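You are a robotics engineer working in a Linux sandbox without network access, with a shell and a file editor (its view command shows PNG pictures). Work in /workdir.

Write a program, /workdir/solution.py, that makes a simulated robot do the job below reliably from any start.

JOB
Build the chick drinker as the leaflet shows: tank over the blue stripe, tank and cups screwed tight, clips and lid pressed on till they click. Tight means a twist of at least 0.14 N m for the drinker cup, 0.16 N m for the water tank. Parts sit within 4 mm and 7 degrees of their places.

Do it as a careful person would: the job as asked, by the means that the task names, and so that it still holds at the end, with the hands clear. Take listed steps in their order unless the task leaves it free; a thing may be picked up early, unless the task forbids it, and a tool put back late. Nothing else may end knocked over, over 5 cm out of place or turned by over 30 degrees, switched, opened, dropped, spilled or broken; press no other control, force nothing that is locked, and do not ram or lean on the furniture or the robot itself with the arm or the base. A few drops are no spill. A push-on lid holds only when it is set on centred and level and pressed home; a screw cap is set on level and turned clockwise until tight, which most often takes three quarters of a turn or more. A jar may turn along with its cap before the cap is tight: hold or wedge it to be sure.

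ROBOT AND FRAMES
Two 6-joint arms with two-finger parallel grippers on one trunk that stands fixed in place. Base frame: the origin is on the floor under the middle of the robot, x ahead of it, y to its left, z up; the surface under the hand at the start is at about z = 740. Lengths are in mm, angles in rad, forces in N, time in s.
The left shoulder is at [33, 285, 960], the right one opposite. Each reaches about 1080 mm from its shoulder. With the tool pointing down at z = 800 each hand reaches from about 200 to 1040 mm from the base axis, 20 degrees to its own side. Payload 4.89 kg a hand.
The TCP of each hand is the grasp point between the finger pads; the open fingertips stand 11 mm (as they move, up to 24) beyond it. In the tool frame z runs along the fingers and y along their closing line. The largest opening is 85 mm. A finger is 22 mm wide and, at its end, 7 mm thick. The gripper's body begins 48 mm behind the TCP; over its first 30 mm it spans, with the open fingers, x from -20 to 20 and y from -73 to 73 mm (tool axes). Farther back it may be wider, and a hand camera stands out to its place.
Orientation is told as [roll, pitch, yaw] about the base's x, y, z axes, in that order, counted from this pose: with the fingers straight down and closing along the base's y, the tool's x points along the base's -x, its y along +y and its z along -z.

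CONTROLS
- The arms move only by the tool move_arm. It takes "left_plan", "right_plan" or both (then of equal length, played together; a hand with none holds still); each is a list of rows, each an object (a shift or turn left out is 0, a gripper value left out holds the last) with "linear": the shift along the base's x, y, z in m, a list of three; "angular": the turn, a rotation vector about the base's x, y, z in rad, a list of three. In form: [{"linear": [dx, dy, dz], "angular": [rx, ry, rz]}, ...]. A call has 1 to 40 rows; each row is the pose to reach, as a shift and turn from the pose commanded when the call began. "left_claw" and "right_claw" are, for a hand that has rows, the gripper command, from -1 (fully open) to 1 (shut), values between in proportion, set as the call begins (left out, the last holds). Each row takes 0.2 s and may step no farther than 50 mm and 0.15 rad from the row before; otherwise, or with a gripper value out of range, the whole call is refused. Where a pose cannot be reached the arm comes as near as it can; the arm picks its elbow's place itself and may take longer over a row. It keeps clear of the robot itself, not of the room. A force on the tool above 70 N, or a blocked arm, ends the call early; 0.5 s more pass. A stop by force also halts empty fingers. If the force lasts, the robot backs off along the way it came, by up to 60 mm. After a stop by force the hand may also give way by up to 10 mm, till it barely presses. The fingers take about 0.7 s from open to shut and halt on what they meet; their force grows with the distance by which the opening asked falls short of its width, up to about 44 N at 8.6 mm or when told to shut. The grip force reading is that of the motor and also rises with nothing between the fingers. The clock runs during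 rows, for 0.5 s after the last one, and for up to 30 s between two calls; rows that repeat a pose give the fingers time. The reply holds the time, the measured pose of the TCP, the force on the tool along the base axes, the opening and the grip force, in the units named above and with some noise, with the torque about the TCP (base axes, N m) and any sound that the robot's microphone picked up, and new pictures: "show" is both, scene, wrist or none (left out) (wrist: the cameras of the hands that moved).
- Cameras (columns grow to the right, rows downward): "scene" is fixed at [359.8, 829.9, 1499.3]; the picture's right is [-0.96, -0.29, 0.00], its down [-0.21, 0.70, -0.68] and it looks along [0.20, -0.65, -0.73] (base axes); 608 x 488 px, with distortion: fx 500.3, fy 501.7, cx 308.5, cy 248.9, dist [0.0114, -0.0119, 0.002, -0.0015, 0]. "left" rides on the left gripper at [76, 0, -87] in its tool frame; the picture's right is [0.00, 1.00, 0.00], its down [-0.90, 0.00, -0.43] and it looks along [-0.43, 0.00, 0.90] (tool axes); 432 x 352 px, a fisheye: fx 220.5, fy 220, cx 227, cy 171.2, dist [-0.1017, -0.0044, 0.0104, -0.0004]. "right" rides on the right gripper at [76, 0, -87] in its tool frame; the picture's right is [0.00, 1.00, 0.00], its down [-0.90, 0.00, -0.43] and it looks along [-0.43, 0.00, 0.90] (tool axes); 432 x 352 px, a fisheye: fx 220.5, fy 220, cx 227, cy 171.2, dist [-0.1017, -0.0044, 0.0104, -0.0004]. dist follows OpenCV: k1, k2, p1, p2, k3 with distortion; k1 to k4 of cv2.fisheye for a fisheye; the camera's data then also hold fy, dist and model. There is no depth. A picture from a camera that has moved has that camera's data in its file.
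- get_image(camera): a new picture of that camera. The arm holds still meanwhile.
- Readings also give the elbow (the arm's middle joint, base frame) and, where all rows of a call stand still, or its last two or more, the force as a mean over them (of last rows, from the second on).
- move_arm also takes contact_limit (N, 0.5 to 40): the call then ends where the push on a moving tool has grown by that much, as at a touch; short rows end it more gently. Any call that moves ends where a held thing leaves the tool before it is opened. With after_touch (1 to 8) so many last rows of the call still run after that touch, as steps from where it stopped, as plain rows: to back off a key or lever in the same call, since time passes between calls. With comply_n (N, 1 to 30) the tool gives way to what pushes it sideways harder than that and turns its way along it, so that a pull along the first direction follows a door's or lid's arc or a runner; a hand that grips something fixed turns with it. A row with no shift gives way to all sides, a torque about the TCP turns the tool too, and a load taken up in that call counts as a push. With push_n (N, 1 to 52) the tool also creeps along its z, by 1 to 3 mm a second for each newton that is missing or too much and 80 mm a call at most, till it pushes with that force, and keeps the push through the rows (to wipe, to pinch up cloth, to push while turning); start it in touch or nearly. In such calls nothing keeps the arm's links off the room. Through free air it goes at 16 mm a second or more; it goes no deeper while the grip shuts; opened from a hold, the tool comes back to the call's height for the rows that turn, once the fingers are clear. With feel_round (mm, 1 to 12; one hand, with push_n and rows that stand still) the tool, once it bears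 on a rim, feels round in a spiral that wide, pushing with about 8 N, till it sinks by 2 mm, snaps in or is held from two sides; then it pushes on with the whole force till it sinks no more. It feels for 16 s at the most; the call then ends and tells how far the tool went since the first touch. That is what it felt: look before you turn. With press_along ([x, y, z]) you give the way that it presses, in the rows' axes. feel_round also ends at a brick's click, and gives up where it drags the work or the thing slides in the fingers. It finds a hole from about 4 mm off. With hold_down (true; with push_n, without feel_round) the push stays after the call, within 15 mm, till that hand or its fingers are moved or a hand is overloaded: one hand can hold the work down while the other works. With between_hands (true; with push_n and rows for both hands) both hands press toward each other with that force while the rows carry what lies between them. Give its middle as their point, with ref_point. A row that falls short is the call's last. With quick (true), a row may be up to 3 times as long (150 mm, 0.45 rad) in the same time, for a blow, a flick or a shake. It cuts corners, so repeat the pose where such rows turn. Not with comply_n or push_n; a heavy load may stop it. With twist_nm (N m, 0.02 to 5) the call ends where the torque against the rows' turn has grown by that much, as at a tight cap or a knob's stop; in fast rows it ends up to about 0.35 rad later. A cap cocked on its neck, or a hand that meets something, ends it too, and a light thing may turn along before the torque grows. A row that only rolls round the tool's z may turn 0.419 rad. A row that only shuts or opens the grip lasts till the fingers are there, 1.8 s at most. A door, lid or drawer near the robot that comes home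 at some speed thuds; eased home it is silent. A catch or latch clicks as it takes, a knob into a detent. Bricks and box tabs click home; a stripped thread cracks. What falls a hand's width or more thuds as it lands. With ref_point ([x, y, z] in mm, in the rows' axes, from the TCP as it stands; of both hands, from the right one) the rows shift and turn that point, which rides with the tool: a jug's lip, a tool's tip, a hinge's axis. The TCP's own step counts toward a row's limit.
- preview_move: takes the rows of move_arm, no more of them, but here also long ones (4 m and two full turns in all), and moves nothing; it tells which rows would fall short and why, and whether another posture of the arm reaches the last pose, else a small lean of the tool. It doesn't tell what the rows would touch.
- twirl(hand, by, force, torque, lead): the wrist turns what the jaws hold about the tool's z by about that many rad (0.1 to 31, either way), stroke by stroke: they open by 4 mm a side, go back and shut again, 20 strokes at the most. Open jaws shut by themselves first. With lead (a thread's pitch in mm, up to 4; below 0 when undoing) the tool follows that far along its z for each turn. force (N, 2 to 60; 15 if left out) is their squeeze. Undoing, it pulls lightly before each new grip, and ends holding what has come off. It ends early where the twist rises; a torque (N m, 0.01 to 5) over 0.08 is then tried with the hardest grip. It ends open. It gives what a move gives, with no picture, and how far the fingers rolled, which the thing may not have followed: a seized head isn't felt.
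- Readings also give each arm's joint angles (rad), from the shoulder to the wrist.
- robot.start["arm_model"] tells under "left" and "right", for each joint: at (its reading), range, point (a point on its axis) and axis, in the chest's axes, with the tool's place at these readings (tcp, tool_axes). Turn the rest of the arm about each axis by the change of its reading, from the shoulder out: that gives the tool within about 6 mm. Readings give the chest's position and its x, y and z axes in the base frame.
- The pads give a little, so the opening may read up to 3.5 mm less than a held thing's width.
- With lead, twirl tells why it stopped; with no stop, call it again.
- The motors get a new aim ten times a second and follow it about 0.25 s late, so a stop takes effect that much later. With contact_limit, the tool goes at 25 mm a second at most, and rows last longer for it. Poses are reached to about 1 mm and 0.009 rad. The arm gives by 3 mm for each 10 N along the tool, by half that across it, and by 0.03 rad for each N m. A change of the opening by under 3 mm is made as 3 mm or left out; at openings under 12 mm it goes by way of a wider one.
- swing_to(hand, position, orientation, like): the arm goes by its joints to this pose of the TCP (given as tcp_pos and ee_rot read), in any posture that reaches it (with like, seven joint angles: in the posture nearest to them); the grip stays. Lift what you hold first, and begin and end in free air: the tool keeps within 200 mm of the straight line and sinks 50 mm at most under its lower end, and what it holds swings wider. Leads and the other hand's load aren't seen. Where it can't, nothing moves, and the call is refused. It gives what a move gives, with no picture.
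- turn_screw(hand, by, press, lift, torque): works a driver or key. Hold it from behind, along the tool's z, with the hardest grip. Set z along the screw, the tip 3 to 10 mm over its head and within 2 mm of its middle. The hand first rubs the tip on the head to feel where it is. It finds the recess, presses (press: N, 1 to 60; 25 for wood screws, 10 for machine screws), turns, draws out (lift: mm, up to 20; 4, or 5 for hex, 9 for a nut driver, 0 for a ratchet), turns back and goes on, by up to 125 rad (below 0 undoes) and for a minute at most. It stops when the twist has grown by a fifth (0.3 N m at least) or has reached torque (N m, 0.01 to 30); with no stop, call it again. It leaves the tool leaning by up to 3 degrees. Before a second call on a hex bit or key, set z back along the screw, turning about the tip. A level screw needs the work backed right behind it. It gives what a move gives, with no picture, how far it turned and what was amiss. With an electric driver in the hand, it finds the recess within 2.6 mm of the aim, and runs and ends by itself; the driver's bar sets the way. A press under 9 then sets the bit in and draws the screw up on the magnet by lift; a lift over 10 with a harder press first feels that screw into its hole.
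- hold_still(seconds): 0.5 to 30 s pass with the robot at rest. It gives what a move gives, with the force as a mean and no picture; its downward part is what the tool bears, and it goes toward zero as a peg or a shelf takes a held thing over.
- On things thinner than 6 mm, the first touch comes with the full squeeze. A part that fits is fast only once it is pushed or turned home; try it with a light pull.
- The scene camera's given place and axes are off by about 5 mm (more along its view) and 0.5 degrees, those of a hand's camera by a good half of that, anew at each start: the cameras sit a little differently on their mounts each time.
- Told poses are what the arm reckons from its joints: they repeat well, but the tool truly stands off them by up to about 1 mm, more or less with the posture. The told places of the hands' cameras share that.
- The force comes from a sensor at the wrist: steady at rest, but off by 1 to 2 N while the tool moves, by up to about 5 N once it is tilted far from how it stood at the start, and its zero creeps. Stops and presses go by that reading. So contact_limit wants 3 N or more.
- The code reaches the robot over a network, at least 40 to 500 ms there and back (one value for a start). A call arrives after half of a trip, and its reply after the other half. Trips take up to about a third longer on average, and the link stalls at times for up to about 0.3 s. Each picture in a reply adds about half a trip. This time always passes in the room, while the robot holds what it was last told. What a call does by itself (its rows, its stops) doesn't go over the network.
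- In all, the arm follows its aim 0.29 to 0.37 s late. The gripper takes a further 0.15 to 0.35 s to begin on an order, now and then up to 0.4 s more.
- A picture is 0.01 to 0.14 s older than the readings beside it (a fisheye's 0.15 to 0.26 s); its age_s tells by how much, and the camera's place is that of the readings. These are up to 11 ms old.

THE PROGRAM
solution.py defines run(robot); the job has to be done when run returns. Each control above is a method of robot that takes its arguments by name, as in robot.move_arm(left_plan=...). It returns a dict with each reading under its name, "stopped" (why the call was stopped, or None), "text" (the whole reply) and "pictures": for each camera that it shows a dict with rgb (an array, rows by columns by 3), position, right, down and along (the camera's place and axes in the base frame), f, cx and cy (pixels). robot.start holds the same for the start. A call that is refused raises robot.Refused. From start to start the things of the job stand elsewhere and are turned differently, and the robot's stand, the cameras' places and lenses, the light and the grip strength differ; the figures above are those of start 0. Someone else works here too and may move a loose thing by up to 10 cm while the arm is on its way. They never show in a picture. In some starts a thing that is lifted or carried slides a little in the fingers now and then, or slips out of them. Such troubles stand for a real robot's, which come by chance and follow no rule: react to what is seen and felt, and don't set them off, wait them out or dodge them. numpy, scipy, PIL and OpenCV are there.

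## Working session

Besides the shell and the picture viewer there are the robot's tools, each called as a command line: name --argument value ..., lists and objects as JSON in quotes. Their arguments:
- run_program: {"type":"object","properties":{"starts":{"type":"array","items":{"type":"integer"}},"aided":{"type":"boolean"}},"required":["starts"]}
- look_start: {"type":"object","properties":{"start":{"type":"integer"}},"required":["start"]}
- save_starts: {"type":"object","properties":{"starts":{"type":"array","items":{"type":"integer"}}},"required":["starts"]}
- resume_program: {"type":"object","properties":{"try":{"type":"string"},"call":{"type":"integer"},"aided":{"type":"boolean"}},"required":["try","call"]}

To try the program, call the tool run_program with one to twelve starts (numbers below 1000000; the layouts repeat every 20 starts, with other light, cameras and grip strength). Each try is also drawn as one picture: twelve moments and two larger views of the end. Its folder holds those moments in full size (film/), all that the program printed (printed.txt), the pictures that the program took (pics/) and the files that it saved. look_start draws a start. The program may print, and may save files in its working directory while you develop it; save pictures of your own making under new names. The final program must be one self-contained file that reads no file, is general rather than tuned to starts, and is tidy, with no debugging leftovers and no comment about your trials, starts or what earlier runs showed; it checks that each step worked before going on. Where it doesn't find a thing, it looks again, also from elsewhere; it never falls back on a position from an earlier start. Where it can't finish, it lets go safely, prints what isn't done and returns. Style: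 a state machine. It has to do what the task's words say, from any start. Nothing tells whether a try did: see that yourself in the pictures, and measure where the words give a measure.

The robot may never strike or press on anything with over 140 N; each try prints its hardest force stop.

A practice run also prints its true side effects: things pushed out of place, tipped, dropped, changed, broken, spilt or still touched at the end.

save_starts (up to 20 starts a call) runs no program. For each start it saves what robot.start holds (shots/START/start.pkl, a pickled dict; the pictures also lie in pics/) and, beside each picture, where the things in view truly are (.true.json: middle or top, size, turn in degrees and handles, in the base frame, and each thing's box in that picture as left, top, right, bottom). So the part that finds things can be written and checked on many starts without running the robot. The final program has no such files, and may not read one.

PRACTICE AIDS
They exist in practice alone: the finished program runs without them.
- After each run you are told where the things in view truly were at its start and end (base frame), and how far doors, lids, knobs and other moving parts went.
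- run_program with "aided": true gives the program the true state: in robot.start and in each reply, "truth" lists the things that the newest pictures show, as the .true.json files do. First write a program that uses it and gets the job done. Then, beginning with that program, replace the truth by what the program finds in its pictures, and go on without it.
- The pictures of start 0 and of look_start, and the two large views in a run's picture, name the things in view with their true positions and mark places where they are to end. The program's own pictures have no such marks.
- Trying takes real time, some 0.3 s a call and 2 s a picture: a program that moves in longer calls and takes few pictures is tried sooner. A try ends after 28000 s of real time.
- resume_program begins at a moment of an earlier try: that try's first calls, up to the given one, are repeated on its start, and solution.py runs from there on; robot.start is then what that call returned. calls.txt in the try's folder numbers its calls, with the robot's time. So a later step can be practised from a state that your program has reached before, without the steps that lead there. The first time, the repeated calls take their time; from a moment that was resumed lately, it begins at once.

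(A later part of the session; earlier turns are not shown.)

View /workdir/runs/045_start138/film.png

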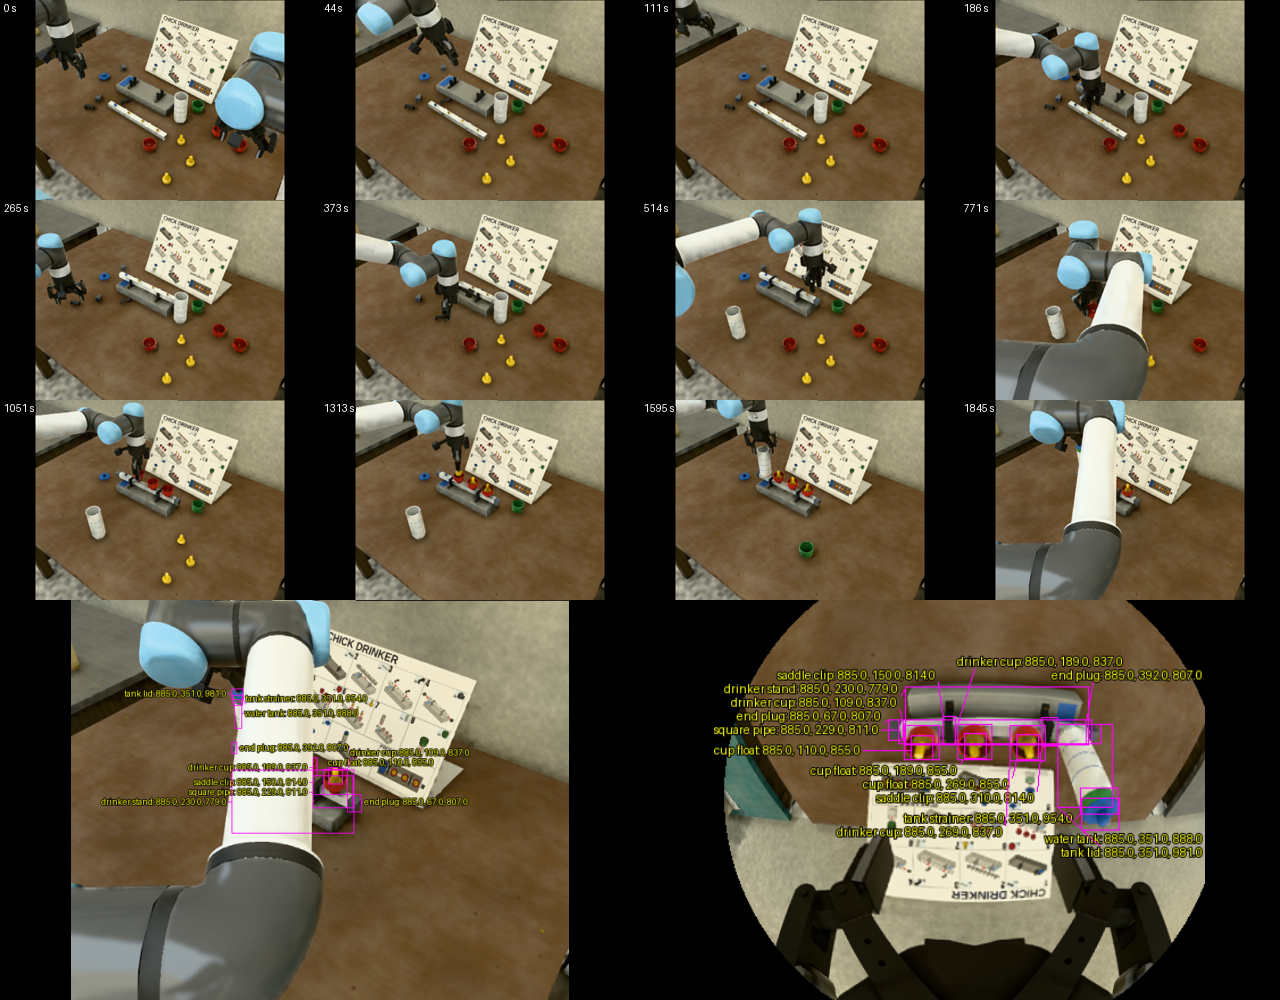

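View /workdir/runs/045_start131/film.png

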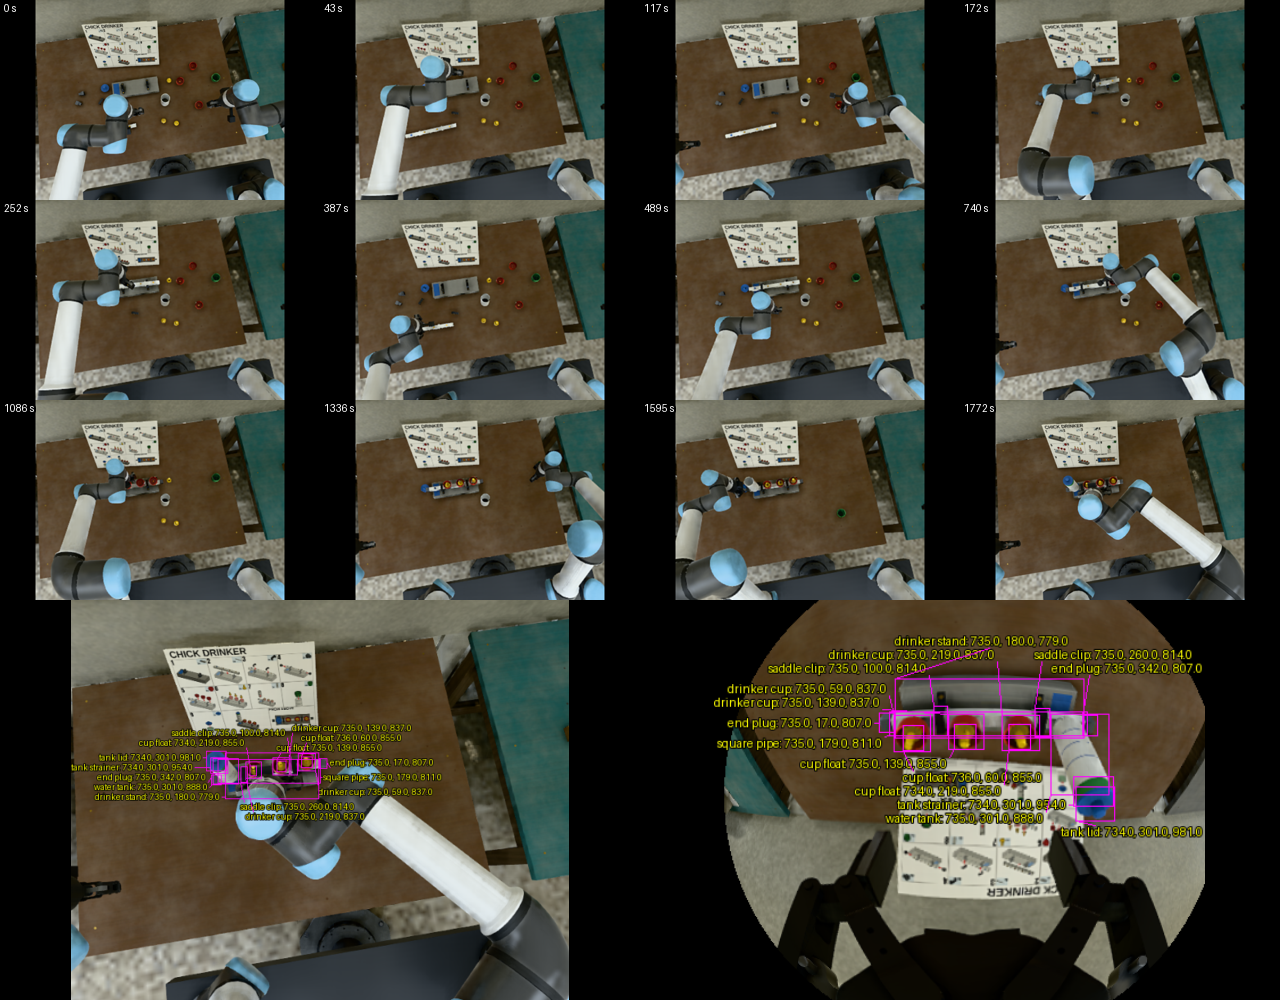

